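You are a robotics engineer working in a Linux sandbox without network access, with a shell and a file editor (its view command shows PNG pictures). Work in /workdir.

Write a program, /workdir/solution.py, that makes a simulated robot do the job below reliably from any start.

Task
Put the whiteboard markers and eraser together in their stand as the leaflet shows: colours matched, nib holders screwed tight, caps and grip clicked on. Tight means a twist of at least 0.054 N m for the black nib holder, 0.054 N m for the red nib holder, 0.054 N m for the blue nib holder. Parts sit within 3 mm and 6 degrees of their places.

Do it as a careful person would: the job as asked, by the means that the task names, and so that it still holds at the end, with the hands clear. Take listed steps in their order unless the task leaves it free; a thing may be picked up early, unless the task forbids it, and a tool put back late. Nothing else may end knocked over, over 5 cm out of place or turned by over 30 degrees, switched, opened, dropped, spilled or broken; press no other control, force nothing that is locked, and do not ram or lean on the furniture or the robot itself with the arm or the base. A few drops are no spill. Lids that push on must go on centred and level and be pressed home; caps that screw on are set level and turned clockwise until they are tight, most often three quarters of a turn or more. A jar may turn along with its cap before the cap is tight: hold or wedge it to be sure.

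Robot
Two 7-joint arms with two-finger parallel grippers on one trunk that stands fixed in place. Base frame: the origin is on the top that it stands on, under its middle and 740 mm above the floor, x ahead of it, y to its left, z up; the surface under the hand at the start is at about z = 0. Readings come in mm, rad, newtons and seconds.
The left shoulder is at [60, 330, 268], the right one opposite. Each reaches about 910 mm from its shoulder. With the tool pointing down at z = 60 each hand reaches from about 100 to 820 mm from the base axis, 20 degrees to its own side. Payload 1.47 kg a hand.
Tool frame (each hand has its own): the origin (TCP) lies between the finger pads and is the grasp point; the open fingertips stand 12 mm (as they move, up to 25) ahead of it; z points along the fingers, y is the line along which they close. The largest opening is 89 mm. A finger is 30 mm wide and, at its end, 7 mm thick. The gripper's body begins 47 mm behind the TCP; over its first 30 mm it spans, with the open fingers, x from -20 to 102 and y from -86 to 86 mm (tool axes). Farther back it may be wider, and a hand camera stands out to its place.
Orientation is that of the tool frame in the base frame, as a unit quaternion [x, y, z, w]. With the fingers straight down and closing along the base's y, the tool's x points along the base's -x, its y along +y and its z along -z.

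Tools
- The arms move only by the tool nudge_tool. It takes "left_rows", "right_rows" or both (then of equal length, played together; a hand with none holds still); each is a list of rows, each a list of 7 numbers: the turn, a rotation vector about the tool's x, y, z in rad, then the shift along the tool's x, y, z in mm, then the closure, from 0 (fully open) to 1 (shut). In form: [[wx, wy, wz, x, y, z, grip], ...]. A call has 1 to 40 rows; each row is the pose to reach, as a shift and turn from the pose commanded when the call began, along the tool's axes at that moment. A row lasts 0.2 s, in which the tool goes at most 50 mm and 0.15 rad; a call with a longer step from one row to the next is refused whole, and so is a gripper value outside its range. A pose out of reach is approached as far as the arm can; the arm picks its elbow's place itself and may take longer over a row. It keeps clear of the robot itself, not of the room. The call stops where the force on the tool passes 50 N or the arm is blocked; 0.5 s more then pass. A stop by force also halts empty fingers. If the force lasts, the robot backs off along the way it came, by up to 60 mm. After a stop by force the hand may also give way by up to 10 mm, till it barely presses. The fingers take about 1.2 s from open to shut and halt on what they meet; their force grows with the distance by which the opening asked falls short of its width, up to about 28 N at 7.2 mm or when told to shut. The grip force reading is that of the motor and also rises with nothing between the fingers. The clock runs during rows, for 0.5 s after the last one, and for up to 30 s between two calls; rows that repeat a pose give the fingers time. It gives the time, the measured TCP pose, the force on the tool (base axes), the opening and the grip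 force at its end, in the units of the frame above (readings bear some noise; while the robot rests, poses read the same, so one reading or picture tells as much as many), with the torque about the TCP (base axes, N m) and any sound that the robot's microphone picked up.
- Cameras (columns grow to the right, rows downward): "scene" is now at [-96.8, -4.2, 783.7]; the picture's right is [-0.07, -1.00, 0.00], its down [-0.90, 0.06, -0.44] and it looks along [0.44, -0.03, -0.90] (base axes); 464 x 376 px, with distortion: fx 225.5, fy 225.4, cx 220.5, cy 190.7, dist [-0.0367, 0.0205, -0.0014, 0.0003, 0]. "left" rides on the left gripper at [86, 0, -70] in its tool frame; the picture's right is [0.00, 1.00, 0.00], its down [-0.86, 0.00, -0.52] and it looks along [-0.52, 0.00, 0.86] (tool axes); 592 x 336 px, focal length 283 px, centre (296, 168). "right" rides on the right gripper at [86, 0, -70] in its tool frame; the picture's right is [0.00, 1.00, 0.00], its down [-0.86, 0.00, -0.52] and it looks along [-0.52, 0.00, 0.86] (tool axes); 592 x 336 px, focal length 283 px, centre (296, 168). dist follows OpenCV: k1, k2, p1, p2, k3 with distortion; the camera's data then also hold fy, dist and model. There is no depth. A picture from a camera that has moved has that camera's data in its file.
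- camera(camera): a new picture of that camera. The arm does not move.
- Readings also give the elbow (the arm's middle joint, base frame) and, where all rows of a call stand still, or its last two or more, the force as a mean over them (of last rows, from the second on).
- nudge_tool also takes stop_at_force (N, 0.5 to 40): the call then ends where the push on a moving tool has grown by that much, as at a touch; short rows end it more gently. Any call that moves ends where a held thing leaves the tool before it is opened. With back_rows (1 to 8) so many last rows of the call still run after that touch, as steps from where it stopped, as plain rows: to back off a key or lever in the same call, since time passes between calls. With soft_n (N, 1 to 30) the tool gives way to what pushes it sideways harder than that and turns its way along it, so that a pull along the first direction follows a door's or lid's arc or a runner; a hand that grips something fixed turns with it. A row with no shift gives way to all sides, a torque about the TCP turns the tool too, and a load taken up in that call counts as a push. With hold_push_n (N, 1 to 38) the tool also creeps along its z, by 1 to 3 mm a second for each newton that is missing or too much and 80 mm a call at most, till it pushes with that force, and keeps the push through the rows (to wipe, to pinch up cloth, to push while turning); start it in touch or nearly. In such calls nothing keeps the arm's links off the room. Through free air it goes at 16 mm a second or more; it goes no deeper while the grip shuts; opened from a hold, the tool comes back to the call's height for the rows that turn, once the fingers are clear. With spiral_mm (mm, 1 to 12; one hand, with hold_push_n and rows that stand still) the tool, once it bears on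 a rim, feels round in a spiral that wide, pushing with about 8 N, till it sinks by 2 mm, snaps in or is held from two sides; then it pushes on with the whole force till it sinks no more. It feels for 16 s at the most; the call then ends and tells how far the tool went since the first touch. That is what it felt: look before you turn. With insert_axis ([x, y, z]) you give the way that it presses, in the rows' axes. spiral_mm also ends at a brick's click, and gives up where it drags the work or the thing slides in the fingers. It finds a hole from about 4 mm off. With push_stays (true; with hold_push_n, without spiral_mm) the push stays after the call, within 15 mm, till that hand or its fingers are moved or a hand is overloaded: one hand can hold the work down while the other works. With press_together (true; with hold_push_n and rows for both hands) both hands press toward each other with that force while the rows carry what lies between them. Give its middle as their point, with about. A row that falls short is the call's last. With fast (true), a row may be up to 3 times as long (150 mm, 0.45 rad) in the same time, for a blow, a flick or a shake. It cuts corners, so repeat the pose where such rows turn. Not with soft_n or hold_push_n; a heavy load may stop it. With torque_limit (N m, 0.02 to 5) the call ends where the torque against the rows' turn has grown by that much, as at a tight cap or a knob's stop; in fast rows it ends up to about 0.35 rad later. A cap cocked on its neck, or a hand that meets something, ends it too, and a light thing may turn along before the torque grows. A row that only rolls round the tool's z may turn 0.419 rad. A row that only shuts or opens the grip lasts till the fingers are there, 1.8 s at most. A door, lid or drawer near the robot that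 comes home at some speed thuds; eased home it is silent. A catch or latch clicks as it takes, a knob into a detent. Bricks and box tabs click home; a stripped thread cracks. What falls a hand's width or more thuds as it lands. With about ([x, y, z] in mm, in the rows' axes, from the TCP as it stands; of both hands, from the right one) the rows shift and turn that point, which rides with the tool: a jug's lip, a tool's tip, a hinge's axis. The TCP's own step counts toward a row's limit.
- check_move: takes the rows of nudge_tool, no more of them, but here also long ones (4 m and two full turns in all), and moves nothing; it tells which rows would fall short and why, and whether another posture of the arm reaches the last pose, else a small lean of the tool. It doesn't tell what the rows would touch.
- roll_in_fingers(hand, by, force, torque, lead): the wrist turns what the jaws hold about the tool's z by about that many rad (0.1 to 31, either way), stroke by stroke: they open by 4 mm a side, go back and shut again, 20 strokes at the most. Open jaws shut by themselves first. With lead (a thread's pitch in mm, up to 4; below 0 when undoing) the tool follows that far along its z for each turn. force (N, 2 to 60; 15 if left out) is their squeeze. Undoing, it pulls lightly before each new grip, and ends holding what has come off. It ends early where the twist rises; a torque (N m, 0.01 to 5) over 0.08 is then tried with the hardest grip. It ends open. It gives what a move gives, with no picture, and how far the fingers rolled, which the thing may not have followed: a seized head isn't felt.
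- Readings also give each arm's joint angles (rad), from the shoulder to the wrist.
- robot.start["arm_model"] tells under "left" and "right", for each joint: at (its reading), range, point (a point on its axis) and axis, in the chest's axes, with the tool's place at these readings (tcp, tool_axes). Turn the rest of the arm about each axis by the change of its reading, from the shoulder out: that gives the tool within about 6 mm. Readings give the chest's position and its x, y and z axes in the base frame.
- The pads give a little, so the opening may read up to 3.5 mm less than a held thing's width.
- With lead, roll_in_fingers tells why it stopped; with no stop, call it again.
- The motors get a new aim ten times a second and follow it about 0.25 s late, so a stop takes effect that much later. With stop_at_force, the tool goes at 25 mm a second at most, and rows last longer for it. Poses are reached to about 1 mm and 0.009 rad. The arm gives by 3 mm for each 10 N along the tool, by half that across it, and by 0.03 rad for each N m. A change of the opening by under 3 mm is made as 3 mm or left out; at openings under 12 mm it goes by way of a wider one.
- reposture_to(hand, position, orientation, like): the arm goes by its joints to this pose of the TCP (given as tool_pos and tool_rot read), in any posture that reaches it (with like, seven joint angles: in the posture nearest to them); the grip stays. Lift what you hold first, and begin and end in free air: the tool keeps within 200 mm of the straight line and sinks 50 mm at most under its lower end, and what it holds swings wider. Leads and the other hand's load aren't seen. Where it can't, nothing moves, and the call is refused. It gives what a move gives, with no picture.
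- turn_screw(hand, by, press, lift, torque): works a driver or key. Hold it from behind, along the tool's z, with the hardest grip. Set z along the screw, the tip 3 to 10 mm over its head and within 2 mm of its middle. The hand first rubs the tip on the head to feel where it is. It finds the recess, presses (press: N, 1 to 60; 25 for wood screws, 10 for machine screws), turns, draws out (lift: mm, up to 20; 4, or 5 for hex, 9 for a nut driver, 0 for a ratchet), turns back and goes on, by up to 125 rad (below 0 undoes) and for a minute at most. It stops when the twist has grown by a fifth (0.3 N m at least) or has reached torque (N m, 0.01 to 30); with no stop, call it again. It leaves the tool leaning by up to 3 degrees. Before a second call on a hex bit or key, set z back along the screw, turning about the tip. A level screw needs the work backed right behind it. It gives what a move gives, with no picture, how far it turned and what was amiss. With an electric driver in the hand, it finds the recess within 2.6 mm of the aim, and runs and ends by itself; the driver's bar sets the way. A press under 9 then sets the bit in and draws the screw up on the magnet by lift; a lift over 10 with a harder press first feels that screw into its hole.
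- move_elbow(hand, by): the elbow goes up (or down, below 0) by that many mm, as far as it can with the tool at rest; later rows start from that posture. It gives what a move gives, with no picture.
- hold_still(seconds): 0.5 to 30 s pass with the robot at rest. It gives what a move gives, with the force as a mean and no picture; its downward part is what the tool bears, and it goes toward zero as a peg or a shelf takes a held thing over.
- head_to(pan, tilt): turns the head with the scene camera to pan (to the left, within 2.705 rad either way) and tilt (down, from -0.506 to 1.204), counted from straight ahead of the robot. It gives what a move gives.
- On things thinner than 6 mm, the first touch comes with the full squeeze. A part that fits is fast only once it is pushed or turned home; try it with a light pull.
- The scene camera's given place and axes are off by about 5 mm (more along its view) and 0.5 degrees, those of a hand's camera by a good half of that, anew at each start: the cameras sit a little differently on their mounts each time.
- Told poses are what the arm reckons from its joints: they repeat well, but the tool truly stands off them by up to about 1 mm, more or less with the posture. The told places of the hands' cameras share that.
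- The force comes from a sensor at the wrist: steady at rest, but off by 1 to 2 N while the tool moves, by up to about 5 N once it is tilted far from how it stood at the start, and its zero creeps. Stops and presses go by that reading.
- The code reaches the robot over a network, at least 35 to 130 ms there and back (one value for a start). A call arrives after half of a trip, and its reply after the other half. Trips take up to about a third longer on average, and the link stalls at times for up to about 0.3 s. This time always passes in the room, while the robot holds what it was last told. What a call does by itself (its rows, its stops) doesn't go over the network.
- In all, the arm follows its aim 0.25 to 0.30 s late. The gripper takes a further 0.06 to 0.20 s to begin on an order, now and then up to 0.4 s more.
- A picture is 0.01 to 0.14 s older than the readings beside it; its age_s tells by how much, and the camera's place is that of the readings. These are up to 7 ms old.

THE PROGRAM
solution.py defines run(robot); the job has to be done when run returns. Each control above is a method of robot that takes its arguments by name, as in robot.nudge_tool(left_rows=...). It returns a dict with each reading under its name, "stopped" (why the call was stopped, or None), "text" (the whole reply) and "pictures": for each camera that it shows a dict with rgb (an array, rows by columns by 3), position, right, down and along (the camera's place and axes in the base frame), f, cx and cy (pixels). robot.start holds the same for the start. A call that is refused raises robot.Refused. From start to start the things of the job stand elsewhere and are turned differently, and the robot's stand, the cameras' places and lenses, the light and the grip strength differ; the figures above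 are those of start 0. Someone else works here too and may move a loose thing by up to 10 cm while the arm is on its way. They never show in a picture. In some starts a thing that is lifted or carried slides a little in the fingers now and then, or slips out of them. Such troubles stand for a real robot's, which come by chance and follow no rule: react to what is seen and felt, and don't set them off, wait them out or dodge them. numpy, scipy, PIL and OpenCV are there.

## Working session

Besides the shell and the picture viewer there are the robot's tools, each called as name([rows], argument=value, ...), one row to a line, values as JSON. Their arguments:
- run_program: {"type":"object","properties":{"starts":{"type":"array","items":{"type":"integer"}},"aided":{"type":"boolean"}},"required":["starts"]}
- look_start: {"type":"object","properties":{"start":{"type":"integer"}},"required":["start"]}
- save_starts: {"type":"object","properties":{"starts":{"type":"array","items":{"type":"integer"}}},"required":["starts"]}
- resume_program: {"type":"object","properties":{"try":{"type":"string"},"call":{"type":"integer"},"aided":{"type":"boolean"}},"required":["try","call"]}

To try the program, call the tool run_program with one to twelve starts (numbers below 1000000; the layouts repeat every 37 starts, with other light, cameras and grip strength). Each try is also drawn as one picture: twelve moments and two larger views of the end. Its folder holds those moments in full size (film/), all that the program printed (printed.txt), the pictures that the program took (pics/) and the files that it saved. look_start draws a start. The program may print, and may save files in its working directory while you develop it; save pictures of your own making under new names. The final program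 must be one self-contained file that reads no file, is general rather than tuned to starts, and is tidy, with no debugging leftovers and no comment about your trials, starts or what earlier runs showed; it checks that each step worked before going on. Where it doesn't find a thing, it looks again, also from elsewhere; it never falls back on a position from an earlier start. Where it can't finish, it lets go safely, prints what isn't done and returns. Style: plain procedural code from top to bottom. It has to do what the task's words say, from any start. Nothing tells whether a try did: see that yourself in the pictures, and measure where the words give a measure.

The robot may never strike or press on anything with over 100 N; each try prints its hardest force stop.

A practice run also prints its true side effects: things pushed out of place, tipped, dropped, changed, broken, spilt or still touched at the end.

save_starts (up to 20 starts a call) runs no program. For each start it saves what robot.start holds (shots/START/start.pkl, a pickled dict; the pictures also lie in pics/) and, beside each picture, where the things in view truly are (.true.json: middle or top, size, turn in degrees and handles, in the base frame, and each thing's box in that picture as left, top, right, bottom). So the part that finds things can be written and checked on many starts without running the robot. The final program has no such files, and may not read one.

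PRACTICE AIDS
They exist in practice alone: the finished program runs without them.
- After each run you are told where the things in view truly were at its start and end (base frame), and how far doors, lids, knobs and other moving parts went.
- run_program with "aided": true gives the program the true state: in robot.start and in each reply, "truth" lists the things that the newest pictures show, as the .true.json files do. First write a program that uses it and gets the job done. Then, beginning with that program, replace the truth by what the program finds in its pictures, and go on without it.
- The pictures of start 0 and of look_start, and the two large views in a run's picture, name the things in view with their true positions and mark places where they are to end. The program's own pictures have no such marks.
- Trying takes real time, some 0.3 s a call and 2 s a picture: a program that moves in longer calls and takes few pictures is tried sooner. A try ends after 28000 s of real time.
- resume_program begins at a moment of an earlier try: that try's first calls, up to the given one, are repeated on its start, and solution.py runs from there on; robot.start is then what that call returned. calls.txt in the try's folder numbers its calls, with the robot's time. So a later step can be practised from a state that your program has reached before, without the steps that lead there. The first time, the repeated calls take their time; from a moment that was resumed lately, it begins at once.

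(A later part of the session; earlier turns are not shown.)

```bash
cd /workdir; cat src/50_planning.py src/70_job.py
```

```text
# --------------------------------------------------------------------------------------- planning
# A plan is (cost, hand, chain of postures, tool poses): the arm travels to the first pose and goes
# on to the others in straight lines.

def easiest(hands, choices, width, skip=(), caution=1.0):
    """The best plan for any of the hands through any of the lists of poses, or None."""
    balls, solids, plans = hand_balls(width), obstacles(skip), []
    for poses in choices:
        if all(hand_room(pose, balls, solids) > 0 for pose in poses[::-1]):
            found = [(reach(hand, poses, balls, solids, caution), hand) for hand in hands]
            plans += [(way[0], hand, way[1], poses) for way, hand in found if way]
    return min(plans, key=lambda plan: plan[0], default=None)


def plan_view(point, away, slants, headings=ALL_ROUND[::2], hands=HANDS, skip=()):
    """The best plan to see a point from that far off, along a line that nothing crosses."""
    blockers = np.vstack([obstacles(skip, cautious=False), MAST, FEET, *COLUMN.values()])
    choices = []
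    for slant, heading in itertools.product(slants, headings):
        line = point - np.linspace(25, away, 30)[:, None] * pointing_down(point, heading, slant)[:3, 2]
        if gaps(line, blockers).min() > 12:
            choices.append([pointing_down(line[-1], heading, slant - CAMERA_TILT) @ inverse(frame(CAMERA))])
    return easiest(hands, choices, FULLY_OPEN)


def finger_corners(tool, name):
    return carry(tool, box((-15, 15), [0], [fingertips(thickness_of(name))]))


def lowered(tool, name, height):
    """The tool pose, moved up or down till the lowest corner of its fingers is at the height."""
    return shift(z=height - finger_corners(tool, name)[:, 2].min()) @ tool


def pinching(name, point, heading, lean, height):
    """A tool pose whose fingers reach down to the height and bear on the part around the point."""
    offset = shift(-np.clip(20 * lean, -15, 15), 0, -fingertips(thickness_of(name)))
    return lowered(pointing_down(point, heading, lean) @ offset, name, height)


def span_of(name, tool):
    """The opening that lets the fingers of a tool pose pass a part."""
    return 2 * abs(carry(inverse(tool), np.vstack(body_of(name)))[:, 1]).max() + FINGER_GAP


def grasps_of(name):
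    """The ways to take a part, as it rests now, for seating: (penalty, tool poses that hold it alike)."""
    kind, pose = kind_of(name), things[name]
    if kind in BLOCK:
        ways = [(3 * abs(lean) + max(lean, 0) + abs(along) / 40,
                 [pinching(name, carry(pose @ spin(turn), (along, 0, 0)), heading_of(pose[:3, 0]) + turn, lean,
                           pose[2, 3] + FINGER_FOOT[kind]) for turn in (0, np.pi)])
                for lean in (0, -0.2, 0.2, -0.4, 0.4, -0.65, 0.65) for along in (0, -18, 18, -34, 34)]
        return sorted(ways, key=lambda way: way[0])
    if is_upright(pose):
        height, depth = UPRIGHT_GRASP[kind]
        return [(1.5 * abs(lean) + max(lean, 0),
                 [pointing_down(carry(pose, (0, 0, height)), heading, lean) @ shift(z=depth - fingertips(thickness_of(name)))
                  for heading in ALL_ROUND]) for lean in (0, -0.3, 0.3, -0.6, -0.85, 0.6, 0.85)]
    ways, along = [], np.array([*pose[:2, 2], 0])
    for penalty, turn, lean in LYING_GRASPS:
        tool = pinching(name, pose[:3, 3], heading_of(along) + turn, lean, level_of(name) + TABLE_GAP)
        excess = carry(inverse(pose), finger_corners(tool, name))[:, 2].min() - FINGER_FOOT[kind]
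        ways.append((penalty, [shift(*(-excess * along / (along @ along))) @ tool]))
    return ways


def plain_grasps_of(name):
    """The ways to take a part just to move it."""
    kind, pose = kind_of(name), things[name]
    if kind in BLOCK or is_upright(pose):
        return grasps_of(name)
    point = carry(pose, (0, 0, PROFILE[kind][0][1][0] / 2))
    ways = [(abs(lean) + 3 * abs(skew),
             [pinching(name, point, heading_of(pose[:3, 2]) + turn + skew, lean, level_of(name) + TABLE_GAP)
              for turn in (0, np.pi)])
            for lean in (0, -0.3, 0.3, -0.6, 0.6, 0.72, -0.9, -1.15) for skew in (0, -0.25, 0.25, -0.5, 0.5, -0.8, 0.8, -1.1, 1.1, -1.3, 1.3)]
    return sorted([way for way in ways if span_of(name, way[1][0]) < FULLY_OPEN - 4], key=lambda way: way[0])


def seating(name, tool):
    """From the tool pose that has a held part in its seat: the poses to come by, to wait at and to let go."""
    kind = kind_of(name)
    let_go = shift(z=RESTS_HIGH.get(kind, 0)) @ tool
    if kind == "cartridge":
        let_go = lowered(tool, name, ENTRANCE[kind] + 3)
    return [shift(z=ENTRANCE[kind] + above - SEAT[kind]) @ tool for above in (55, WAITS_ABOVE)] + [let_go]


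def plan_seating(hand, name, grasp):
    turns = (0, np.pi) if kind_of(name) in BLOCK else ALL_ROUND
    choices = [seating(name, seat_of(name) @ spin(turn) @ inverse(grasp)) for turn in turns]
    return easiest([hand], choices, thickness_of(name) + FINGER_GAP, [name])


def plan_pick(name, to_seat=True, seatings=None, caution=1.0):
    """The best plan to take a part, if need be so that the same hand can seat it; or None."""
    best, seatings = None, {} if seatings is None else seatings
    for way, (penalty, tools) in enumerate(grasps_of(name) if to_seat else plain_grasps_of(name)):
        approaches = [[[shift(z=HOVER) @ tool, tool] for tool in tools]]
        if name not in racked:
            approaches.append([[tool @ shift(z=-HOVER), tool] for tool in tools])
        for hand, choices in itertools.product(HANDS, approaches):
            limit = (best[0] if best else np.inf) - penalty - 0.3 * (choices is not approaches[0])
            pick = limit > 0.6 and easiest([hand], choices, span_of(name, tools[0]), [name], caution)
            if not pick or pick[0] + 0.3 > limit:
                continue
            if to_seat and (hand, way) not in seatings:
                seatings[hand, way] = plan_seating(hand, name, inverse(pick[3][1]) @ things[name])
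            place = seatings[hand, way] if to_seat else pick
            if place and pick[0] + place[0] < limit:
                best = (penalty + pick[0] + place[0], *pick[1:])
                CHOICE[0] = (round(penalty, 2), round(pick[0], 2), round(place[0], 2))  # dbg
    return best


def plan_move(name):
    """The best plan to take a part just to move it, with less room to spare if need be; or None."""
    return next(filter(None, (plan_pick(name, to_seat=False, caution=caution) for caution in CAUTIONS)), None)


def ways_out(name):
    """Strokes of a fingertip that would free a part, the best first: (start, move), behind the part or on its top."""
    body, middle, ways = np.vstack(body_of(name)), middle_of(name), []
    around = np.vstack([row for other in things if other != name for row in solids_of(other)] + [MAST, FEET])
    axis = heading_of(things[name][:3, 0 if is_upright(things[name]) else 2])
    for turn in ALL_ROUND[::3]:
        ahead, aside = rotation_z(axis + turn)[:, :2].T
        spare = [gaps(body + far * ahead, around).min() for far in (0, 15, 30, 60)]
        if min(spare) > spare[0] - 1.5 and spare[-1] > spare[0] + 8 and over_table(middle + 60 * ahead, 40):
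            behind = middle + (((body - middle) @ ahead).min() - 20) * ahead + (body[:, 2].min() + 3 - middle[2]) * UP
            ways += [(spare[-1], behind + offset * aside, 80 * ahead) for offset in (0, -6, 6)]
            if kind_of(name) in BLOCK or not is_upright(things[name]):
                top = middle + (body[:, 2].max() - 4 - middle[2]) * UP
                ways += [(spare[-1] / offset, top + offset * ahead, 45 * ahead) for offset in (3, 8)]
    return [way[1:] for way in sorted(ways, key=lambda way: -way[0])]


def plan_rake(name):
    """The best plan to get a part out of a nook with shut fingers, by pushing it or by rolling it under them."""
    for (start, move), caution in itertools.product(ways_out(name), CAUTIONS[::2]):
        tools = [lowered(pointing_down(start, heading, lean) @ shift(-15 * np.sign(lean), 0, -fingertips(0)), name, start[2])
                 for heading in ALL_ROUND[::2] + chance.random() for lean in (0, -0.35, 0.35, -0.7, 0.7, -1)]
        if start[2] < middle_of(name)[2]:
            tools = [tool for tool in tools if hand_room(tool, hand_balls(0), np.array(solids_of(name))) > 0]
        plan = easiest(HANDS, [[shift(z=35) @ tool, tool, shift(*move) @ tool] for tool in tools], 0, [name], caution)
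        if plan:
            return plan
    return None


def table_cells(step):
    """Points on the table within reach, and how far each is from the things and the robot's feet."""
    xs = np.arange(-1000, 1301, step)
    cells = np.stack(np.meshgrid(xs, xs - 150, [10.0], indexing="ij"), -1).reshape(-1, 3)
    in_reach = np.min([np.linalg.norm((cells - SHOULDER[hand])[:, :2], axis=1) for hand in HANDS], 0) < 850
    cells = cells[in_reach & over_table(cells)]
    solids = np.vstack([row for name in things for row in solids_of(name)] + [MAST, FEET])
    return cells, gaps(cells, solids).min(1)


def plan_laying(hand):
    """The best plan to set a held part down on a free spot from which it can be seated, or None."""
    name, grasp = held[hand]
    cells, spare = table_cells(60)
    for _, _, _, poses in shunned:
        spare = np.minimum(spare, np.linalg.norm((cells - poses[-1][:3, 3])[:, :2], axis=1))
    cells = cells[(spare > 70) & over_table(cells, 120)]
    cells = cells[np.argsort(np.linalg.norm(cells - MIDDLE, axis=1))]
    best, seatings = None, {}
    for count, cell in enumerate(cells[:60:2]):
        for heading in ALL_ROUND[::3] + chance.random():
            pose = standing(cell, heading) if name in taken_upright else lying(name, cell, heading)
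            tool = shift(z=0.5) @ pose @ inverse(grasp)
            plan = easiest([hand], [[shift(z=HOVER) @ tool, tool]], thickness_of(name) + FINGER_GAP)
            if plan and (not best or plan[0] + 1 < best[0]):
                things[name] = pose
                later = "stand" in things and plan_pick(name, seatings=seatings)
                del things[name]
                cost = plan[0] + (later[0] if later else 8)
                best = (cost, *plan[1:]) if not best or cost < best[0] else best
        if best and best[0] < 1.6 + 0.25 * count:
            break
    return best


def plan_strokes(name):
    """The best plan to twist a nib holder: above it, then on it from a stroke's start to its end."""
    point = carry(seat_of(name), (0, 0, COLLAR + fingertips(STEM)))
    for caution, stroke in itertools.product(CAUTIONS, (4.1, 2.9, 2.1, 1.3)):
        choices = [[pointing_down(point + 50 * UP, heading)]
                   + [pointing_down(point, heading - turn) for turn in np.linspace(0, stroke, int(stroke / 0.45) + 2)]
                   + [pointing_down(point + 50 * UP, heading - stroke)] for heading in ALL_ROUND]
        plan = easiest(HANDS, choices, STEM + FINGER_GAP, [name], caution)
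        if plan:
            return plan
    return None


def plan_press(name):
    """The best plan to press on the middle of a part with shut fingers."""
    top = carry(seat_of(name), (0, 0, length_of(name)))
    for caution, leans in itertools.product(CAUTIONS, ([0], [-0.3, 0.3])):
        tools = [pointing_down(top, heading, lean) @ shift(-15 * np.sign(lean), 0, -fingertips(0))
                 for heading in ALL_ROUND for lean in leans]
        plan = easiest(HANDS, [[shift(z=45) @ tool, tool] for tool in tools], 0, [name, RESTS_ON[name]], caution)
        if plan:
            return plan
    return None


# ---------------------------------------------------------------------------------------- the job

def get_bearings(robot):
    """Calibrate the hand cameras, find the table and the leaflet, then the stand and the parts; False without a table."""
    now.update({key: value for key, value in robot.start.items() if key != "pictures"})
    opening.update({hand: FULLY_OPEN for hand in HANDS})
    slots.update({colour + " " + kind: (x, y) for kind, y in RACK_ROWS.items() for colour, x in zip(COLOURS, RACK_COLUMNS)})
    racked.extend(slots)
    for hand in HANDS:
        calibrate(prepare(hand, robot.start["pictures"][hand]))
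    views = [prepare("scene", robot.start["pictures"]["scene"])]
    for pan in (0.0, -0.9, 0.9, None):
        find_table(views)
        if "table" in room:
            find_leaflet(views)
        if "leaflet" in things or pan is None:
            break
        ask(robot, "head_to", pan=pan, tilt=1.0)
        views.append(take_picture(robot, "scene"))
    if "table" not in room:
        return False
    find(robot, PARTS)
    for hand, aside in itertools.product(HANDS, (150, 300, 0)):
        if calibration[hand] < WELL_CALIBRATED:
            look_from(robot, plan_view(MIDDLE + (0, SIDE[hand] * aside, 0), 350, (0.3, 0.5), hands=[hand]))
    return True


def bring_to_seat(robot, name):
    """Fetch a part and put it in its seat; one that lies awkwardly is first moved to a free spot."""
    moves = 0
    for _ in range(8):
        if not find(robot, [name]) or name in seated:
            break
        if kind_of(name) == "cap":
            find_open_end(robot, name)
            if name not in things:
                continue
        plan = plan_pick(name)
        note("plan", name, plan and plan[1], CHOICE[0])  # dbg
        awkward = not plan or (plan[0] > 3.2 and not moves and name not in racked)
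        if awkward or (kind_of(name) == "cap" and name not in oriented and not moves):
            plan, awkward = plan_move(name), True
        if not plan:
            rake_out(robot, name)
        elif pick_up(robot, name, plan):
            sounds.clear()
            if not awkward and put_in(robot, plan[1]):
                seated.append(name)
                break
            lay_down(robot, plan[1])
            moves += 1
    return name in seated


def fit_part(robot, name):
    """Seat a part and make it fast; tells whether that worked."""
    fasten = {"nib holder": screw_tight, "cap": press_home, "grip": press_home}.get(kind_of(name))
    for attempt in range(5):
        if not (name in seated or bring_to_seat(robot, name)) or not find(robot, []):
            return False
        if fasten and fasten(robot, name):
            return True
        if not is_in_place(robot, name):
            note("NOT IN PLACE", name)  # dbg
            lose_track(name)
        elif not fasten:
            return True
        elif attempt % 2 and fasten is press_home:
            plan = plan_move(name)
            if plan and pick_up(robot, name, plan):
                lay_down(robot, plan[1])
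    return False


def run(robot):
    ROBOT[0] = robot  # dbg
    if not get_bearings(robot):
        print("Nothing is done: the table was not found.")
        return
    for _, step_parts in itertools.groupby(PARTS, kind_of):
        for name in 2 * list(step_parts):
            if name not in done: note("=====", name)  # dbg
            if name not in done and RESTS_ON[name] in done + ["stand"] and fit_part(robot, name):
                done.append(name)
                things[name] = seat_of(name)
    left_over = [name for name in PARTS if name not in done or kind_of(name) in ("cap", "grip") and not is_in_place(robot, name)]
    for hand in HANDS:
        stand_aside(robot, hand)
    take_picture(robot, "scene"); note("FINAL", FINAL())  # dbg
    print("Not done: " + ", ".join(left_over) if left_over else "The markers and the eraser are together in their stand.")
```

```bash
cd /workdir; cat src/60_skills.py
```

```text
# ---------------------------------------------------------------------------------------- looking

def arrive(robot, plan):
    """Go to the first pose of a plan; where that fails, the plan is shunned from then on."""
    _, hand, chain, poses = plan
    if travel(robot, hand, chain) and settle(robot, hand, poses[0], 1.5):
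        return True
    note("not arrived", hand, chain[0], joints_of(hand))  # dbg
    shunned.append(plan)
    return False


def arrive_by(robot, planner):
    """Plan and go, anew where the way proves shut; gives the plan that got there, or None."""
    for _ in range(3):
        plan = planner()
        if not plan or arrive(robot, plan):
            return plan
    return None


def look(robot, hand, focus=None, earlier=()):
    view = take_picture(robot, hand)
    take_stock([*earlier, view], focus)
    return view


def look_from(robot, plan, focus=None, earlier=()):
    """Carry out a plan for a view; gives the picture, or None."""
    if plan is None or plan[1] in held:
        return None
    set_fingers(robot, plan[1], FULLY_OPEN)
    return look(robot, plan[1], focus, earlier) if arrive(robot, plan) else None


def scan(robot, names):
    """Look over the table, outward from where the things were last seen, till they are all found."""
    cells, spare = table_cells(25)
    doubt, views = 1.0 * (spare > 0), []
    for _ in range(50):
        missing = [name for name in names if name not in things]
        if not missing or len(views) == 24:
            break
        off = np.linalg.norm((cells - last_seen.get(missing[0], MIDDLE))[:, :2], axis=1)
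        likely = np.exp(-off / (200 + 5 * len(views) ** 2)) * doubt
        candidates = np.argsort(-likely)[:300:3]
        nearness = np.exp(-np.linalg.norm(cells[candidates, None] - cells, axis=2) ** 2 / 150 ** 2)
        spot = cells[candidates[np.argmax(nearness @ likely * doubt[candidates])]]
        doubt[np.linalg.norm(cells - spot, axis=1) < 60] *= 0.3
        headings = ALL_ROUND[::2] + chance.random()
        note("find", len(missing), missing[0], "spot", spot, "doubt %.0f" % doubt.sum())  # dbg
        away = 270 if missing[0] in last_seen and len(views) < 2 else 400
        some = headings if len(views) < 6 else chance.permutation(headings)[:4]
        plan = plan_view(spot, away, (0.3, 0.65), some) or plan_view(spot, 290, (0.1, 0.5, 0.9), headings)
        view = look_from(robot, plan, earlier=views[-4:])
        if view:
            views.append(view)
            doubt[well_seen(view, cells)] *= 0.06
    return all(name in things for name in names)


def find(robot, names):
    """Make sure of the things' places; the stand and the rack come first, as the parts are told from them."""
    return scan(robot, missing_holders()) and scan(robot, names)


def is_in_place(robot, name):
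    """See that a part stands in its seat: from where the nearer hand is, or else from a better place."""
    view = look(robot, min(HANDS, key=lambda hand: distance(tool_of(hand), seat_of(name))))
    for slants in ((0.65, 0.9), (0.5, 0.8), None):
        shown = is_shown(view, name, things[name]) if view and "stand" in things else None
        if shown is not None or slants is None or not find(robot, []):
            return shown is not False
        top = carry(seat_of(name), (0, 0, length_of(name)))
        view = look_from(robot, plan_view(top, 210, slants, ALL_ROUND[::2] + chance.random()))


def find_open_end(robot, name):
    """Look into a lying cap from either end, till it is clear which end is open."""
    for slant, side in ((0.95, 0), (0.95, 0.4), (0.78, 0.55)):
        if name in oriented or name not in things:
            return
        axis = heading_of(things[name][:3, 2])
        headings = [axis + turn + offset for turn in (0, np.pi) for offset in {-side, side}]
        look_from(robot, plan_view(middle_of(name), 190, (slant,), headings, skip=[name]), name)


# --------------------------------------------------------------------------------------- handling

def grips(hand, thickness):
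    return -3.5 < width_of(hand) - thickness < 2


def holds_well(hand):
    """The fingers close further when a part has slid to their edge."""
    return hand in held and width_of(hand) > girth[hand] - 1.3


def height_over(hand, pose):
    return tool_of(hand)[2, 3] - pose[2, 3]


def bear(robot, hand, unloaded, push, aim=None):
    """Bring the tool's push to a force (base axes), in small steps that may keep it over an aim."""
    give, was_missing = 0.52, 0
    for _ in range(14):
        here, missing = tool_of(hand), push + force_on(hand) - unloaded
        if abs(missing[2]) < 2 and np.linalg.norm(missing[:2]) < 2 + (aim is not None) * abs(push[2]) / 6:
            return
        if missing[2] * was_missing < -6:  # overshot: the arm is stiff in this posture
            give = max(0.55 * give, 0.25)
        target, was_missing = here if aim is None else aim, missing[2]
        move = np.clip((target - here)[:3, 3] + 0.3 * missing, -2.5, 2.5)
        move[2] = np.clip(give * missing[2], -4.5, 6)
        nudge(robot, hand, [row(hand, np.cross(here[:3, 2], target[:3, 2]) @ here[:3, :3], move @ here[:3, :3])])
        note("   bear", push, force_on(hand) - unloaded, (tool_of(hand) - target)[:3, 3], sounds[-1:])  # dbg


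def ease_off(robot, hand, unloaded, aim=None):
    bear(robot, hand, unloaded, np.zeros(3), aim)


def squeezed(grasp):
    """A part that lay askew between the fingers is turned into line with them."""
    origin, axis = grasp[:3, 3], grasp[:3, 2]
    if abs(axis[1]) < 0.15:
        return grasp
    pivot = origin - axis * origin[1] / axis[1]
    return frame(pivot, Rotation.align_vectors([axis * (1, 0, 1)], [axis])[0].as_matrix()) @ shift(*-pivot) @ grasp


def pick_up(robot, name, plan):
    """Take a part as planned, after a last look at it."""
    _, hand, _, (above, tool) = plan
    believed, width = things[name], span_of(name, tool)
    set_fingers(robot, hand, width)
    if not arrive(robot, plan):
        return False
    look(robot, hand, name)
    if name not in things:
        return False
    change = things[name] @ inverse(believed)
    above, tool = change @ above, change @ tool
    if (distance(things[name], believed) > 15 or np.linalg.norm(turn_between(things[name], believed)) > 0.3
            or hand_room(tool, hand_balls(width), obstacles([name])) < -3):
        note("moved", name, believed[:3, 3], things[name][:3, 3])  # dbg
        return False
    if settle(robot, hand, above) and not glide(robot, hand, tool, 5, stop_at_force=5):
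        note("touched", name, (tool_of(hand) - tool)[:3, 3], force_on(hand))  # dbg
        glide(robot, hand, shift(z=1.5) @ tool_of(hand))
    elif is_at(hand, tool, 4):
        settle(robot, hand, tool)
    if not is_at(hand, tool, 4):
        note("SHORT", name, (tool_of(hand) - tool)[:3, 3])  # dbg
        shunned.append(plan)
        glide(robot, hand, above, 12)
        return False
    set_fingers(robot, hand, 0)
    note("gripped", name, hand, width_of(hand), (tool_of(hand) - tool)[:3, 3], force_on(hand))  # dbg
    if thickness_of(name) - 3.5 < width_of(hand) < width - FINGER_GAP + 3:
        (taken_upright.add if is_upright(things[name]) else taken_upright.discard)(name)
        held[hand], girth[hand] = (name, squeezed(inverse(tool) @ things[name])), width_of(hand)
        above = above @ inverse(tool) @ tool_of(hand)
    else:
        set_fingers(robot, hand, width)
    lose_track(name)
    let_go_at.pop(name, None)
    glide(robot, hand, above, 12)
    return hand in held


def rake_out(robot, name):
    """Push or roll a part to where the fingers can get round it; afterwards it has to be found anew."""
    plan, believed = name not in racked and plan_rake(name), middle_of(name)
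    if plan:
        _, hand, _, (above, start, end) = plan
        set_fingers(robot, hand, 0)
        if arrive(robot, plan) and look(robot, hand, name) and name in things and np.linalg.norm(middle_of(name) - believed) < 4:
            glide(robot, hand, start, 2.5, stop_at_force=3)
            note("rake", name, (tool_of(hand) - start)[:3, 3], force_on(hand), (end - start)[:3, 3], start[:3, 2])  # dbg
            if not is_at(hand, start, 9) or not glide(robot, hand, end @ inverse(start) @ tool_of(hand), 5, stop_at_force=7):
                shunned.append(plan)
            note("raked", name, (tool_of(hand) - end)[:3, 3], force_on(hand))  # dbg
            glide(robot, hand, above @ inverse(start) @ tool_of(hand), 12)
        elif name in things:
            return
    lose_track(name)


def release(robot, hand, pose, way_out):
    """Open the fingers from a part that now rests at the pose, and draw them away."""
    name, _ = held.pop(hand)
    things[name], trust[name], let_go_at[name] = pose, 1, middle_of(name, pose)
    set_fingers(robot, hand, width_of(hand) + FINGER_GAP)
    glide(robot, hand, way_out, 12)


def lay_down(robot, hand):
    """Set the part in a hand down on a free spot of the table; failing that, on whatever is below it."""
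    for _ in range(4):
        plan = hand in held and plan_laying(hand)
        if plan and arrive(robot, plan) and hand in held:
            (name, grasp), (above, tool), unloaded = held[hand], plan[3], force_on(hand)
            if is_bare(look(robot, hand), middle_of(name, tool @ grasp)):
                glide(robot, hand, shift(z=20) @ tool, 8, stop_at_force=4)
                glide(robot, hand, tool, 2.5, stop_at_force=3)
            if hand in held and height_over(hand, tool) < 15:
                ease_off(robot, hand, unloaded)
                release(robot, hand, shift(z=-0.5) @ tool @ grasp, above)
                note("laid", name, things[name][:3, 3])  # dbg
                return
            glide(robot, hand, above)
            shunned.append(plan)
    if hand in held:
        (name, grasp), above = held[hand], tool_of(hand)
        note("LAST RESORT", name, above[:3, 3])  # dbg
        glide(robot, hand, shift(z=-above[2, 3]) @ above, 8, stop_at_force=3)
        if hand in held:
            release(robot, hand, tool_of(hand) @ grasp, above)
        lose_track(name)


def line_up(robot, hand):
    """Look at the stand and the held part, and bring the part over its seat; gives the poses of seating."""
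    for _ in range(3):
        if not holds_well(hand):
            return None
        look(robot, hand)
        if "stand" not in things:
            return None
        name, grasp = held[hand]
        turn = heading_of((inverse(seat_of(name)) @ tool_of(hand) @ grasp)[:2, 0])
        if kind_of(name) in BLOCK:
            turn = np.round(turn / np.pi) * np.pi
        poses = seating(name, seat_of(name) @ spin(turn) @ inverse(grasp))
        if not is_at(hand, poses[1], 25) or hand_room(poses[2], hand_balls(width_of(hand)), obstacles([name])) < -5:
            return None
        if is_at(hand, poses[1], 4):
            return poses
        settle(robot, hand, poses[1])
    return None


def tap_round(robot, hand, spots):
    """Press the held part lightly on what it rests on, at one spot after another; tells whether it sank."""
    sunk = tool_of(hand)[2, 3] - 1.6
    step(robot, hand, [(0, 0, -2), (0, 0, -3.5)])
    for x, y in np.diff(spots, axis=0):
        note("   tap", "%.1f" % (tool_of(hand)[2, 3] - sunk - 1.6), tool_of(hand)[:2, 3], force_on(hand))  # dbg
        if not holds_well(hand) or tool_of(hand)[2, 3] < sunk:
            break
        step(robot, hand, [(0, 0, 5.5), (x, y, 5.5), (x, y, 5.5), (x, y, 2), (x, y, 0)])
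    return tool_of(hand)[2, 3] < sunk


def wriggle(robot, hand, unloaded):
    """Feel for a barrel's socket in a spiral, and twist the barrel where it sticks; tells whether it sank."""
    grasp, sunk = held[hand][1], tool_of(hand)[2, 3] - 7
    nudge(robot, hand, [row(hand)] * 2, hold_push_n=6, spiral_mm=4, insert_axis=(-grasp[:3, 2]).tolist())
    for turn in (0.3, -0.3, -0.3, 0.3):
        note("   tap", "%.1f" % (tool_of(hand)[2, 3] - sunk - 7), tool_of(hand)[:2, 3], force_on(hand))  # dbg
        if not holds_well(hand) or tool_of(hand)[2, 3] < sunk:
            break
        bear(robot, hand, unloaded, -5 * UP)
        nudge(robot, hand, [row(hand, turn * k / 3 * grasp[:3, 2]) for k in (1, 2, 3)], about=grasp[:3, 3].tolist())
    return tool_of(hand)[2, 3] < sunk


def level_shift(tool, across, along):
    return shift(*(across * np.cross(tool[:3, 1], UP) + along * tool[:3, 1]))


def feel_slide(robot, hand, above, name):
    """Touch the held part on the rim of its seat; gives how much lower it hangs in the fingers than was thought."""
    balls, solids = hand_balls(width_of(hand)), obstacles([RESTS_ON[name]])
    starts = [level_shift(above, *side * np.array(ON_RIM[kind_of(name)])) @ above for side in (1, -1)]
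    start = max(starts, key=lambda pose: hand_room(shift(z=-WAITS_ABOVE) @ pose, balls, solids))
    settle(robot, hand, start, stop_at_force=5)
    touched = not glide(robot, hand, shift(z=-WAITS_ABOVE - 5.5) @ start, 2.5, stop_at_force=3.5)
    slide = height_over(hand, start) + WAITS_ABOVE
    note("felt", touched, "%.1f" % slide, force_on(hand))  # dbg
    glide(robot, hand, start)
    return slide if touched else 0


def lower_into_seat(robot, hand, let_go, entrance):
    """Lower the held part till it rests, feeling for the way in where it meets a rim; tells whether it is in."""
    kind, unloaded = kind_of(held[hand][0]), force_on(hand)
    hangs = kind == "cartridge"
    for _ in range(6):
        lowest = shift(z=-height_over(hand, let_go) - (0 if hangs else 5)) @ tool_of(hand)
        rests = not glide(robot, hand, lowest, 2.5, stop_at_force=3.5) or (force_on(hand) - unloaded)[2] > 1.5
        height = height_over(hand, let_go)
        deep = height < SEATED_WITHIN[kind] or "snap" in sounds
        note("down", kind, rests, (tool_of(hand) - let_go)[:3, 3], force_on(hand) - unloaded, width_of(hand))  # dbg
        if not holds_well(hand) or not rests or height > entrance + 12 or (deep and kind != "nib holder"):
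            break
        if kind == "barrel":
            sank = wriggle(robot, hand, unloaded)
        else:
            spread = TAP_SPREAD[kind] * (1 if height > entrance - 8 else 0.5)
            sank = tap_round(robot, hand, THREAD_TAPS if deep else RIM_TAPS * spread)
        ease_off(robot, hand, unloaded)
        if not sank:
            break
    ease_off(robot, hand, unloaded)
    if kind == "nib holder":  # one that sinks nowhere has caught its thread, and would draw the barrel out with it
        return hand in held and rests and (deep or holds_well(hand) and height < entrance + 3)
    return holds_well(hand) and deep and (rests or hangs)


def put_in(robot, hand):
    """Bring the held part into its seat and let it go there."""
    name, grasp = held[hand]
    kind = kind_of(name)
    plan = arrive_by(robot, lambda: holds_well(hand) and plan_seating(hand, name, grasp))
    if not plan or not holds_well(hand) or not settle(robot, hand, plan[3][1], stop_at_force=5):
        return False
    for attempt, offset in enumerate((0, 4.5, -4.5)):
        poses = line_up(robot, hand)
        if not poses:
            break
        high, above, let_go = (level_shift(pose, offset, 0) @ pose for pose in poses)
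        entrance = (above - let_go)[2, 3] - WAITS_ABOVE
        if kind in ON_RIM:
            let_go = shift(z=feel_slide(robot, hand, above, name)) @ let_go
        if settle(robot, hand, above, stop_at_force=5) and holds_well(hand) and lower_into_seat(robot, hand, let_go, entrance):
            release(robot, hand, waiting_pose_of(name), high)
            return True
        upside_down = kind == "cap" and attempt and height_over(hand, let_go) > 20
        settle(robot, hand, shift(z=-height_over(hand, above)) @ tool_of(hand))
        if hand in held and upside_down:
            held[hand] = name, end_for_end(name, grasp)
            taken_upright.discard(name)
            break
    glide(robot, hand, shift(z=-height_over(hand, plan[3][0])) @ tool_of(hand))
    return False


def over_seat(robot, name, plan, width):
    """Go above a part that waits in its seat and look again; gives the plan's poses, brought up to date."""
    if plan is None:
        return None
    planned = seat_of(name)
    set_fingers(robot, plan[1], max(width, 40))
    if not arrive(robot, plan):
        return None
    view = look(robot, plan[1])
    if "stand" not in things or distance(seat_of(name), planned) > 12 or is_shown(view, name, things[name]) is False:
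        return None
    set_fingers(robot, plan[1], width)
    poses = [seat_of(name) @ inverse(planned) @ pose for pose in plan[3]]
    return poses if settle(robot, plan[1], poses[0]) else None


def twist(robot, hand, angle, **options):
    count = int(abs(angle) / 0.4) + 1
    nudge(robot, hand, [row(hand, (0, 0, angle * k / count)) for k in range(1, count + 1)], **options)


def screw_tight(robot, name):
    """Run a nib holder down under a light push, then twist it home."""
    plan = plan_strokes(name)
    poses = over_seat(robot, name, plan, STEM + FINGER_GAP)
    if not poses:
        return False
    hand, stroke = plan[1], sum(turn_between(a, b)[2] for a, b in zip(poses, poses[1:]))
    turned, hard_strokes, tight = 0.0, 0, False
    while not tight and stroke > 0.6 and turned < 2.5 * RUN_DOWN and hard_strokes < 4:
        aim = shift(z=max(RESTS_HIGH["nib holder"] + 2.5 - turned * PITCH / (2 * np.pi), 2)) @ poses[1]
        if not settle(robot, hand, aim, **({} if turned else {"stop_at_force": 5})):
            break
        unloaded = force_on(hand)
        set_fingers(robot, hand, 0)
        note("stroke", name, hand, "%.1f of %.1f" % (turned, stroke), width_of(hand), force_on(hand) - unloaded, joints_of(hand), TWIST(name))  # dbg
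        if not STEM - 3.5 < width_of(hand) < thickness_of(name) + 2:
            break
        if turned < RUN_DOWN or not grips(hand, STEM):
            twist(robot, hand, stroke, hold_push_n=6 if turned < RUN_DOWN else 14)
            note("   turned", (tool_of(hand) - poses[1])[:3, 3], force_on(hand) - unloaded, now[hand + "_moment"])  # dbg
        else:
            hard_strokes += 1
            tight = twist_home(robot, hand, aim, unloaded, stroke)
        made = wrap(heading_of(aim[:2, 0]) - heading_of(tool_of(hand)[:2, 0]), -0.5)
        turned, stroke = turned + made, stroke if made > stroke - 0.2 else made - 0.3
        ease_off(robot, hand, unloaded, aim)
        set_fingers(robot, hand, STEM + FINGER_GAP)
        if not tight:
            twist(robot, hand, -made)
    if not tight:
        shunned.append(plan)
    note("screwed", name, tight, TWIST(name))  # dbg
    set_fingers(robot, hand, STEM + FINGER_GAP)
    glide(robot, hand, shift(z=50) @ tool_of(hand), 12)
    return tight


def twist_home(robot, hand, aim, unloaded, stroke):
    """One stroke with the barrel wedged in its socket; tells whether the twist rose well past tight.

    The push goes down and along the stand, toward its middle, where it can neither slide nor tip it.
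    """
    slack, steps, high_readings = now[hand + "_moment"][2], max(int(stroke / 0.3), 6), 0
    bear(robot, hand, unloaded, -30 * UP, aim)
    for count in range(steps):
        bear(robot, hand, unloaded, min(6 + 0.5 * count, 10) * things["stand"][:3, 0] - 32 * UP)
        twist(robot, hand, stroke / steps)
        high_readings += count > 0 and now[hand + "_moment"][2] - slack > 1.35 * TIGHT
        note("   hard", (tool_of(hand) - aim)[:3, 3], force_on(hand) - unloaded, now[hand + "_moment"], slack, TWIST(seated[-1]))  # dbg
        if high_readings == 2:
            break
    bear(robot, hand, unloaded, -30 * UP)
    return high_readings == 2


def press_home(robot, name):
    """Press on a cap or the grip with shut fingers till it snaps on."""
    plan = plan_press(name)
    poses = over_seat(robot, name, plan, 0)
    if not poses:
        return False
    hand, (above, tool) = plan[1], poses
    unloaded = force_on(hand)
    if glide(robot, hand, shift(z=10) @ tool, 5, stop_at_force=4):
        glide(robot, hand, shift(z=-4) @ tool, 1.5, stop_at_force=3)
    aim = tool_of(hand)
    note("press", name, (aim - tool)[:3, 3], force_on(hand) - unloaded)  # dbg
    if -2.5 < height_over(hand, tool) < 5:
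        for force in (10, 16, 22, 28, 33, 37, 41, 44):
            bear(robot, hand, unloaded, -force * UP, aim)
            if "snap" in sounds and force > 25:
                break
    ease_off(robot, hand, unloaded, aim)
    glide(robot, hand, above, 12)
    return "snap" in sounds
```

```bash
cd /workdir; cat src/30_motion.py; sed -n 1,131p src/20_clearance.py
```

```text
# ----------------------------------------------------------------------------------------- motion

def ask(robot, control, **arguments):
    """Call a control and keep its readings; None if it is refused."""
    try:
        reply = getattr(robot, control)(**arguments)
    except robot.Refused as why:
        note("refused", control, why)  # dbg
        return None
    now.update({key: value for key, value in reply.items() if key != "pictures"})
    sounds.extend(word for line in reply["text"].splitlines() if "heard" in line for word in re.findall("[a-z]+", line))
    if reply["stopped"] or "heard" in reply["text"]: note("  *", control, reply["stopped"], [line for line in reply["text"].splitlines() if "heard" in line]) if "as much as was asked" not in (reply["stopped"] or "") else 0  # dbg
    TRUTH[0] = reply.get("truth", TRUTH[0])  # dbg
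    for hand in held: note("      hold", held[hand][0], HOLD(hand), control) if HOLD(hand) else 0  # dbg
    for hand in [hand for hand in held if width_of(hand) < 6 or "left the tool" in (reply["stopped"] or "")]:
        note("LOST", held[hand][0], tool_of(hand)[:3, 3])  # dbg
        name, grasp = held.pop(hand)
        last_seen[name] = let_go_at[name] = middle_of(name, tool_of(hand) @ grasp)
        oriented.discard(name)
    return reply


def joints_of(hand):
    return np.array(now[hand + "_joint angles"], float)


def tool_of(hand):
    return frame(now[hand + "_tool_pos"], Rotation.from_quat(now[hand + "_tool_rot"]).as_matrix())


def width_of(hand):
    return now[hand + "_grip_width"]


def force_on(hand):
    return np.array(now[hand + "_wrist_force"], float)


def balls_of(hand):
    return hand_balls(width_of(hand), held.get(hand))


def row(hand, turn=(0, 0, 0), move=(0, 0, 0)):
    return [float(value) for value in (*turn, *move, np.clip(1 - opening[hand] / FULLY_OPEN, 0, 1))]


def nudge(robot, hand, rows, **options):
    return ask(robot, "nudge_tool", **{hand + "_rows": rows}, **options)


def set_fingers(robot, hand, width):
    for _ in range(3):
        if opening[hand] == width and width_of(hand) > width - 4:
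            return
        opening[hand] = width
        nudge(robot, hand, [row(hand)])


def glide(robot, hand, pose, step=25.0, **options):
    """One straight move of the tool; tells whether it ran to its end."""
    here = tool_of(hand)
    turn, move = turn_between(here, pose), carry(inverse(here), pose[:3, 3])
    count = int(np.clip(np.ceil(max(np.linalg.norm(move) / step, np.linalg.norm(turn) / 0.12)), 1, 40))
    reply = nudge(robot, hand, [row(hand, turn * k / count, move * k / count) for k in range(1, count + 1)], **options)
    return bool(reply) and not reply["stopped"]


def step(robot, hand, moves):
    """Shift the tool through points that are given in base axes, from where it was last told to be."""
    nudge(robot, hand, [row(hand, move=move) for move in np.array(moves, float) @ tool_of(hand)[:3, :3]])


def is_at(hand, pose, within=1.0):
    here = tool_of(hand)
    return distance(here, pose) < within and np.linalg.norm(turn_between(here, pose)) < within / 60


def settle(robot, hand, pose, within=1.0, **options):
    """Go straight to a pose and take out what the move left over."""
    for _ in range(3):
        if is_at(hand, pose, within):
            return True
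        if not glide(robot, hand, pose, **options):
            return False
    return is_at(hand, pose, 2 * within + 1)


def find_way(hand, goal, solids, other_arm):
    """Postures that lead from the present one to the goal along free straight lines, or None."""
    start, balls = joints_of(hand), balls_of(hand)
    ends = np.minimum(clearance(hand, np.array([start, goal]), balls, solids, other_arm), 0) - 1
    weights = np.array([1, 1, 0.8, 0.8, 0.5, 0.5, 0.25])

    def free(a, b):
        count = int(np.linalg.norm((b - a) * weights) / 0.035) + 2
        for stride in (5, 1):
            way = a + np.linspace(0, 1, count)[::-stride, None] * (b - a)
            from_ends = np.linalg.norm((way[:, None] - [start, goal]) * weights, axis=2)
            wanted = np.minimum((ends + 60 * from_ends).min(1), 15)
            if (clearance(hand, way, balls, solids, other_arm) < wanted).any():
                return False
        return True

    if free(start, goal):
        return [goal]
    trees = [[[start]], [[goal]]]
    for attempt in range(500):
        grown, met = trees[attempt % 2], trees[1 - attempt % 2]
        base = grown[chance.integers(len(grown))][-1]
        above = postures(hand, shift(*chance.normal((0, 0, 130), 50)) @ tool_at(hand, base))
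        if len(above) and attempt % 6 < 4:
            sample = above[np.argmin(np.linalg.norm(above - base - chance.normal(0, 0.2, 7), axis=1))]
        else:
            sample = base + chance.random() * (met[0][0] - base) * 0.6 + chance.normal(0, 0.2, 7) / weights
            sample = np.clip(sample, LOWEST + 0.1, HIGHEST - 0.1)
        branch = min(grown, key=lambda way: np.linalg.norm((way[-1] - sample) * weights))
        if not free(branch[-1], sample):
            continue
        grown.append(branch + [sample])
        for twig in sorted(met, key=lambda way: np.linalg.norm((way[-1] - sample) * weights))[:2]:
            if free(sample, twig[-1]):
                way = (grown[-1] + twig[::-1])[::1 - 2 * (attempt % 2)]
                short, i = [], 0
                while i < len(way) - 1:
                    i = next(j for j in range(len(way) - 1, i, -1) if j == i + 1 or free(way[i], way[j]))
                    short.append(way[i])
                return short
    return None


def apart(hand, first, second):
    """The farthest that any part of an arm is from its place in another posture."""
    centres = arm_balls(hand, np.array([first, second]), PALM_BALLS)[0]
    return np.linalg.norm(centres[0] - centres[1], axis=1).max()


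def follow(robot, hand, goal):
    """Bring the arm into a posture, in steps short enough for it to keep to the planned way."""
    limits = np.array([0.8, 0.7, 0.9, 0.9, 1.1, 1.1, 2.0])
    for stride in (1, 0.6, 0.4, 0.3):
        if apart(hand, joints_of(hand), goal) < 8:
            return True
        way = find_way(hand, goal, obstacles(), arm_solids(OTHER[hand]))
        if way is None:
            note("no way", hand, joints_of(hand), goal)  # dbg
            return False
        steps = []
        for a, b in zip([joints_of(hand)] + way, way):
            steps += list(np.linspace(a, b, int((abs(b - a) / limits).max() / stride) + 2)[1:])
        for posture in steps:
            pose = tool_at(hand, posture)
            reply = ask(robot, "reposture_to", hand=hand, position=pose[:3, 3].tolist(),
                        orientation=Rotation.from_matrix(pose[:3, :3]).as_quat().tolist(), like=posture.tolist())
            if not reply or reply["stopped"] or apart(hand, joints_of(hand), posture) > 45:
                note("off the way", hand, reply and reply["stopped"], posture, joints_of(hand))  # dbg
                break
        else:
            return True
        if is_at(hand, tool_at(hand, goal), 3):
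            return True
    return False


def rest_postures(hand):
    """Postures that keep an idle arm high and turned away from the work, the best first."""
    return [np.array([swing, lean, 0, bend, 0, 3 - lean - bend, joints_of(hand)[6]])
            for forms in (((0.1, 1.55), (-0.25, 1.55)), ((0.55, 1.1), (-0.7, 1.7)))
            for swing in (-1.6, -2.1, -1.2, -2.6, -2.9, -0.8, -0.4, 0, 0.4, 0.8) for lean, bend in forms]


def stand_aside(robot, hand, needed=()):
    """Rest an arm where it leaves room for the postures that the other arm needs."""
    other, choices = OTHER[hand], rest_postures(hand)
    free = clearance(hand, np.array(choices), balls_of(hand), obstacles(), COLUMN[other]) > 20
    choices = [posture for posture, fits in zip(choices, free) if fits]
    choices.sort(key=lambda posture: abs(posture - joints_of(hand)).max() > 0.3)
    if len(needed):
        centres, radii, _ = arm_balls(other, np.array(needed), balls_of(other))
        choices.sort(key=lambda posture: -min(least_gap(centres, radii, arm_solids(hand, posture)).min(), 40))
    return any(abs(posture - joints_of(hand)).max() < 0.3 or follow(robot, hand, posture) for posture in choices[:3])


def travel(robot, hand, chain):
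    """Go to the first posture of a chain, with the other arm clear of all of it."""
    if not stand_aside(robot, OTHER[hand], chain):
        stand_aside(robot, hand)
        stand_aside(robot, OTHER[hand], chain)
    return follow(robot, hand, chain[0])


def reach(hand, poses, balls, solids, caution):
    """The easiest chain of like postures through the poses, as (cost, chain), or None."""
    options = [postures(hand, pose) for pose in poses]
    if not all(len(many) for many in options):
        return None
    chains = [options[-1]]
    for many, pose, later in zip(options[-2::-1], poses[-2::-1], poses[:0:-1]):
        change = np.linalg.norm(chains[0][:, None] - many[None], axis=2)
        allowed = 0.25 + distance(pose, later) / 130 + 1.5 * np.linalg.norm(turn_between(pose, later))
        alike = change.min(1) < allowed
        chains = [many[change.argmin(1)[alike]]] + [chain[alike] for chain in chains]
    if not len(chains[0]):
        return None
    costs = (strain(hand, chains[0]) + strain(hand, chains[-1])) / 2
    costs += 0.06 * np.linalg.norm(chains[0] - joints_of(hand), axis=1)
    order = np.flatnonzero(costs < 3.5)
    for _, arm, chain, way in shunned:
        if distance(way[0], poses[0]) < 80:
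            costs += 0.6 * (np.linalg.norm(turn_between(way[0], poses[0])) < 0.1)
            costs += 1.0 * (arm == hand) * (abs(chains[0] - chain[0]).max(1) < 0.35)
    order = order[np.argsort(costs[order])]
    order = order[np.unique((np.linspace(0, 1, 20) ** 2 * (len(order) - 1)).astype(int))] if len(order) else order
    for many in chains[::-1]:
        if len(order):
            spare = clearance(hand, many[order], balls, solids, COLUMN[OTHER[hand]], caution)
            costs[order] += 0.02 * np.clip(15 - spare, 0, None)
            order = order[spare > 0]
    if not len(order):
        return None
    best = order[np.argmin(costs[order])]
    return costs[best], [many[best] for many in chains]


# -------------------------------------------------------------------------------------- clearance
# A solid is a box with rounded edges, packed as one row: middle, axes, half sizes, radius.

def solid(pose, half, radius=0.0):
    return np.concatenate([pose[:3, 3], pose[:3, :3].ravel(), half, [radius]])


def rod(start, end, radius):
    start, end = np.array(start, float), np.array(end, float)
    along = end - start
    axes = rotation_z(heading_of(along)) @ rotation_y(np.arctan2(np.hypot(*along[:2]), along[2]))
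    return solid(frame((start + end) / 2, axes), (0, 0, np.linalg.norm(along) / 2), radius)


def gaps(points, solids):
    """Signed distances, points by solids."""
    axes = solids[:, 3:12].reshape(-1, 3, 3)
    local = points @ np.hstack(axes) - np.einsum("mi,mij->mj", solids[:, :3], axes).ravel()
    over = abs(local).reshape(len(points), -1, 3) - solids[:, 12:15]
    deepest = np.maximum(np.maximum(over[..., 0], over[..., 1]), over[..., 2])
    outside = np.maximum(over, 0)
    return np.sqrt(np.einsum("nmi,nmi->nm", outside, outside)) + np.minimum(deepest, 0) - solids[:, 15]


POLE = np.array([(-3.0, 0, 120), (-175, 0, 780)])
MAST = np.array([rod(*POLE, 20), solid(shift(-2, 0, 22), (16, 16, 0), 27),
                 rod((-2, 0, 40), (-2, 0, 85), 36), solid(shift(-12, 0, 110), (78, 16, 6), 8),
                 solid(shift(-145, 0, 790), (30, 30, 10), 50)])
FEET = np.array([part for x, y, _ in SHOULDER.values()
                 for part in (solid(shift(x, y, -30), (12, 12, 0), 56), rod((x, y, 25), (x - 85, y, 25), 24))])
COLUMN = {hand: rod(shoulder - 225 * UP, shoulder, 52)[None] for hand, shoulder in SHOULDER.items()}


def solids_of(name):
    kind, pose = kind_of(name), things[name]
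    if kind == "leaflet":
        depth, height = LEAFLET_TOP
        board = pose @ shift(depth / 2, 0, height / 2) @ tip_over(np.arctan2(depth, height))
        return [solid(board, (3, LEAFLET_WIDTH / 2, np.hypot(depth, height) / 2), 8),
                solid(pose @ shift(0.75 * LEAFLET_FOOT, 0, 60), (LEAFLET_FOOT / 4, LEAFLET_WIDTH / 2, 60), 8)]
    if kind in BLOCK:
        half, doubt = np.array(BLOCK[kind]) / 2, 2.5 * (kind == "rack")
        return [solid(pose @ shift(z=half[2] - doubt), half, 1.5 + doubt)]
    radius = thickness_of(name) / 2
    return [solid(pose @ shift(z=length_of(name) / 2), (0, 0, length_of(name) / 2 - radius / 2), radius + 1.5)]


def obstacles(skip=(), cautious=True):
    """The solids of all that is known; while a tall thing is missing, it may be anywhere on the table."""
    rows = [row for name in things if name not in skip for row in solids_of(name)]
    unknown = cautious and ("stand" not in things or (racked and "rack" not in things))
    return np.array(rows + [solid(shift(z=150 * bool(unknown) - 500), (5000, 5000, 500))] + room.get("walls", []))


def fingertips(width):
    """How far the fingertips stand ahead of the TCP."""
    return np.interp(width, (0, 21, 45, 62, FULLY_OPEN), (24.7, 25.3, 23.6, 20.9, 12.5))


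def hand_balls(width, load=None):
    """Balls over the gripper and its load, in the tool frame: x, y, z, radius, room to keep."""
    tips, half = fingertips(width), width / 2
    finger = [(x, half + 3.5, tips - 3.5, 3.5, 0) for x in (-11.5, -4, 4, 11.5)]
    finger += [(x, half + 4, tips - 11, 4, 0) for x in (-11, 0, 11)]
    finger += [(x, half + 6, tips - back, 6.5, 1) for x in (-9, 9) for back in (22, 33, 44)]
    root = np.array([0, half + 13, tips - 54, 13, 3])
    knuckle = np.array([0, 43 + 0.37 * width, -37 - 0.35 * width, 13, 3])
    finger = np.array(finger + [root, (root + knuckle) / 2, knuckle])
    balls = [np.c_[PALM_BALLS, np.full(len(PALM_BALLS), 5)], finger, finger * (1, -1, 1, 1, 1)]
    if load:
        name, grasp = load
        if kind_of(name) in BLOCK:
            radius, spots = 10, [(x, y, 10) for x in (-41, -14, 14, 41) for y in (-13, 13)]
        else:
            radius = thickness_of(name) / 2
            spots = [(0, 0, z) for z in np.linspace(radius, length_of(name) - radius, 6)]
        balls.append(np.c_[carry(grasp, spots), np.tile((radius, 0), (len(spots), 1))])
    return np.vstack(balls)


def hand_room(pose, balls, solids):
    """The least gap between the gripper alone and the solids, the mast and the arms' feet."""
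    points = carry(pose, balls[:, :3])
    gap = gaps(points, np.vstack([solids, MAST, FEET])) - (balls[:, 3] + balls[:, 4])[:, None]
    return gap.min()


def arm_balls(hand, many, balls):
    """The centres (postures by balls by 3), radii and links of the balls over an arm and its hand."""
    origins, frames = forward(hand, many)
    links = np.r_[ARM_BALLS[:, 0], np.full(len(balls), 7)].astype(int)
    local = np.vstack([ARM_BALLS[:, 1:4] * (1, -SIDE[hand], 1), balls[:, :3]])
    centres = origins[:, links] + np.einsum("nbij,bj->nbi", frames[:, links], local)
    return centres, np.r_[ARM_BALLS[:, 4], balls[:, 3]], links


def arm_solids(hand, joints=None):
    balls = np.vstack([PALM_BALLS, [(0, y, z, 36) for y in (-42, 42) for z in (-50, -8)]])
    posture = joints_of(hand) if joints is None else joints
    centres, radii, _ = arm_balls(hand, posture[None], balls)
    return np.array([solid(frame(centre), (0, 0, 0), radius) for centre, radius in zip(centres[0], radii)])


def least_gap(centres, radii, solids):
    """For each posture, the least gap between its balls and the solids."""
    middle = centres.mean(0)
    reach = np.linalg.norm(centres - middle, axis=2).max(0) + radii + 50
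    close = gaps(middle, solids) < reach[:, None]
    if not close.any():
        return np.full(len(centres), 50.0)
    chosen = close.any(1)
    gap = gaps(centres[:, chosen].reshape(-1, 3), solids[close.any(0)]).min(1)
    return np.minimum((gap.reshape(len(centres), -1) - radii[chosen]).min(1), 50)


def clearance(hand, many, balls, solids, other_arm, caution=1.0):
    """For each posture, the room that is left beyond the margins, to the room and to the robot."""
    centres, radii, links = arm_balls(hand, many, balls)
    margins = np.r_[np.where(ARM_BALLS[:, 0] > 1, caution * LINK_MARGIN, 0), balls[:, 4]]
    moving = links > 0
    to_room = least_gap(centres[:, moving], (radii + margins)[moving], solids)
    to_mast = least_gap(centres[:, moving], radii[moving], np.vstack([MAST, FEET])) - caution * MAST_MARGIN
    coarse, radii = (links < 7) | (radii > 12), radii + 6 * (radii < 15)
    to_other = least_gap(centres[:, moving], radii[moving], other_arm)
    first, second = np.nonzero((links[:, None] - links[None] >= 3) & (coarse | (np.arange(len(links)) % 3 == 0))[:, None])
    between = np.linalg.norm(centres[:, first] - centres[:, second], axis=2) - radii[first] - radii[second]
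    near_wrist = (links[first] == 7) & (links[second] == 4)
    to_self = (between + 18 * near_wrist).min(1)
    return np.minimum(np.minimum(to_room, to_mast), np.minimum(to_other, to_self) - caution * BODY_MARGIN)
```

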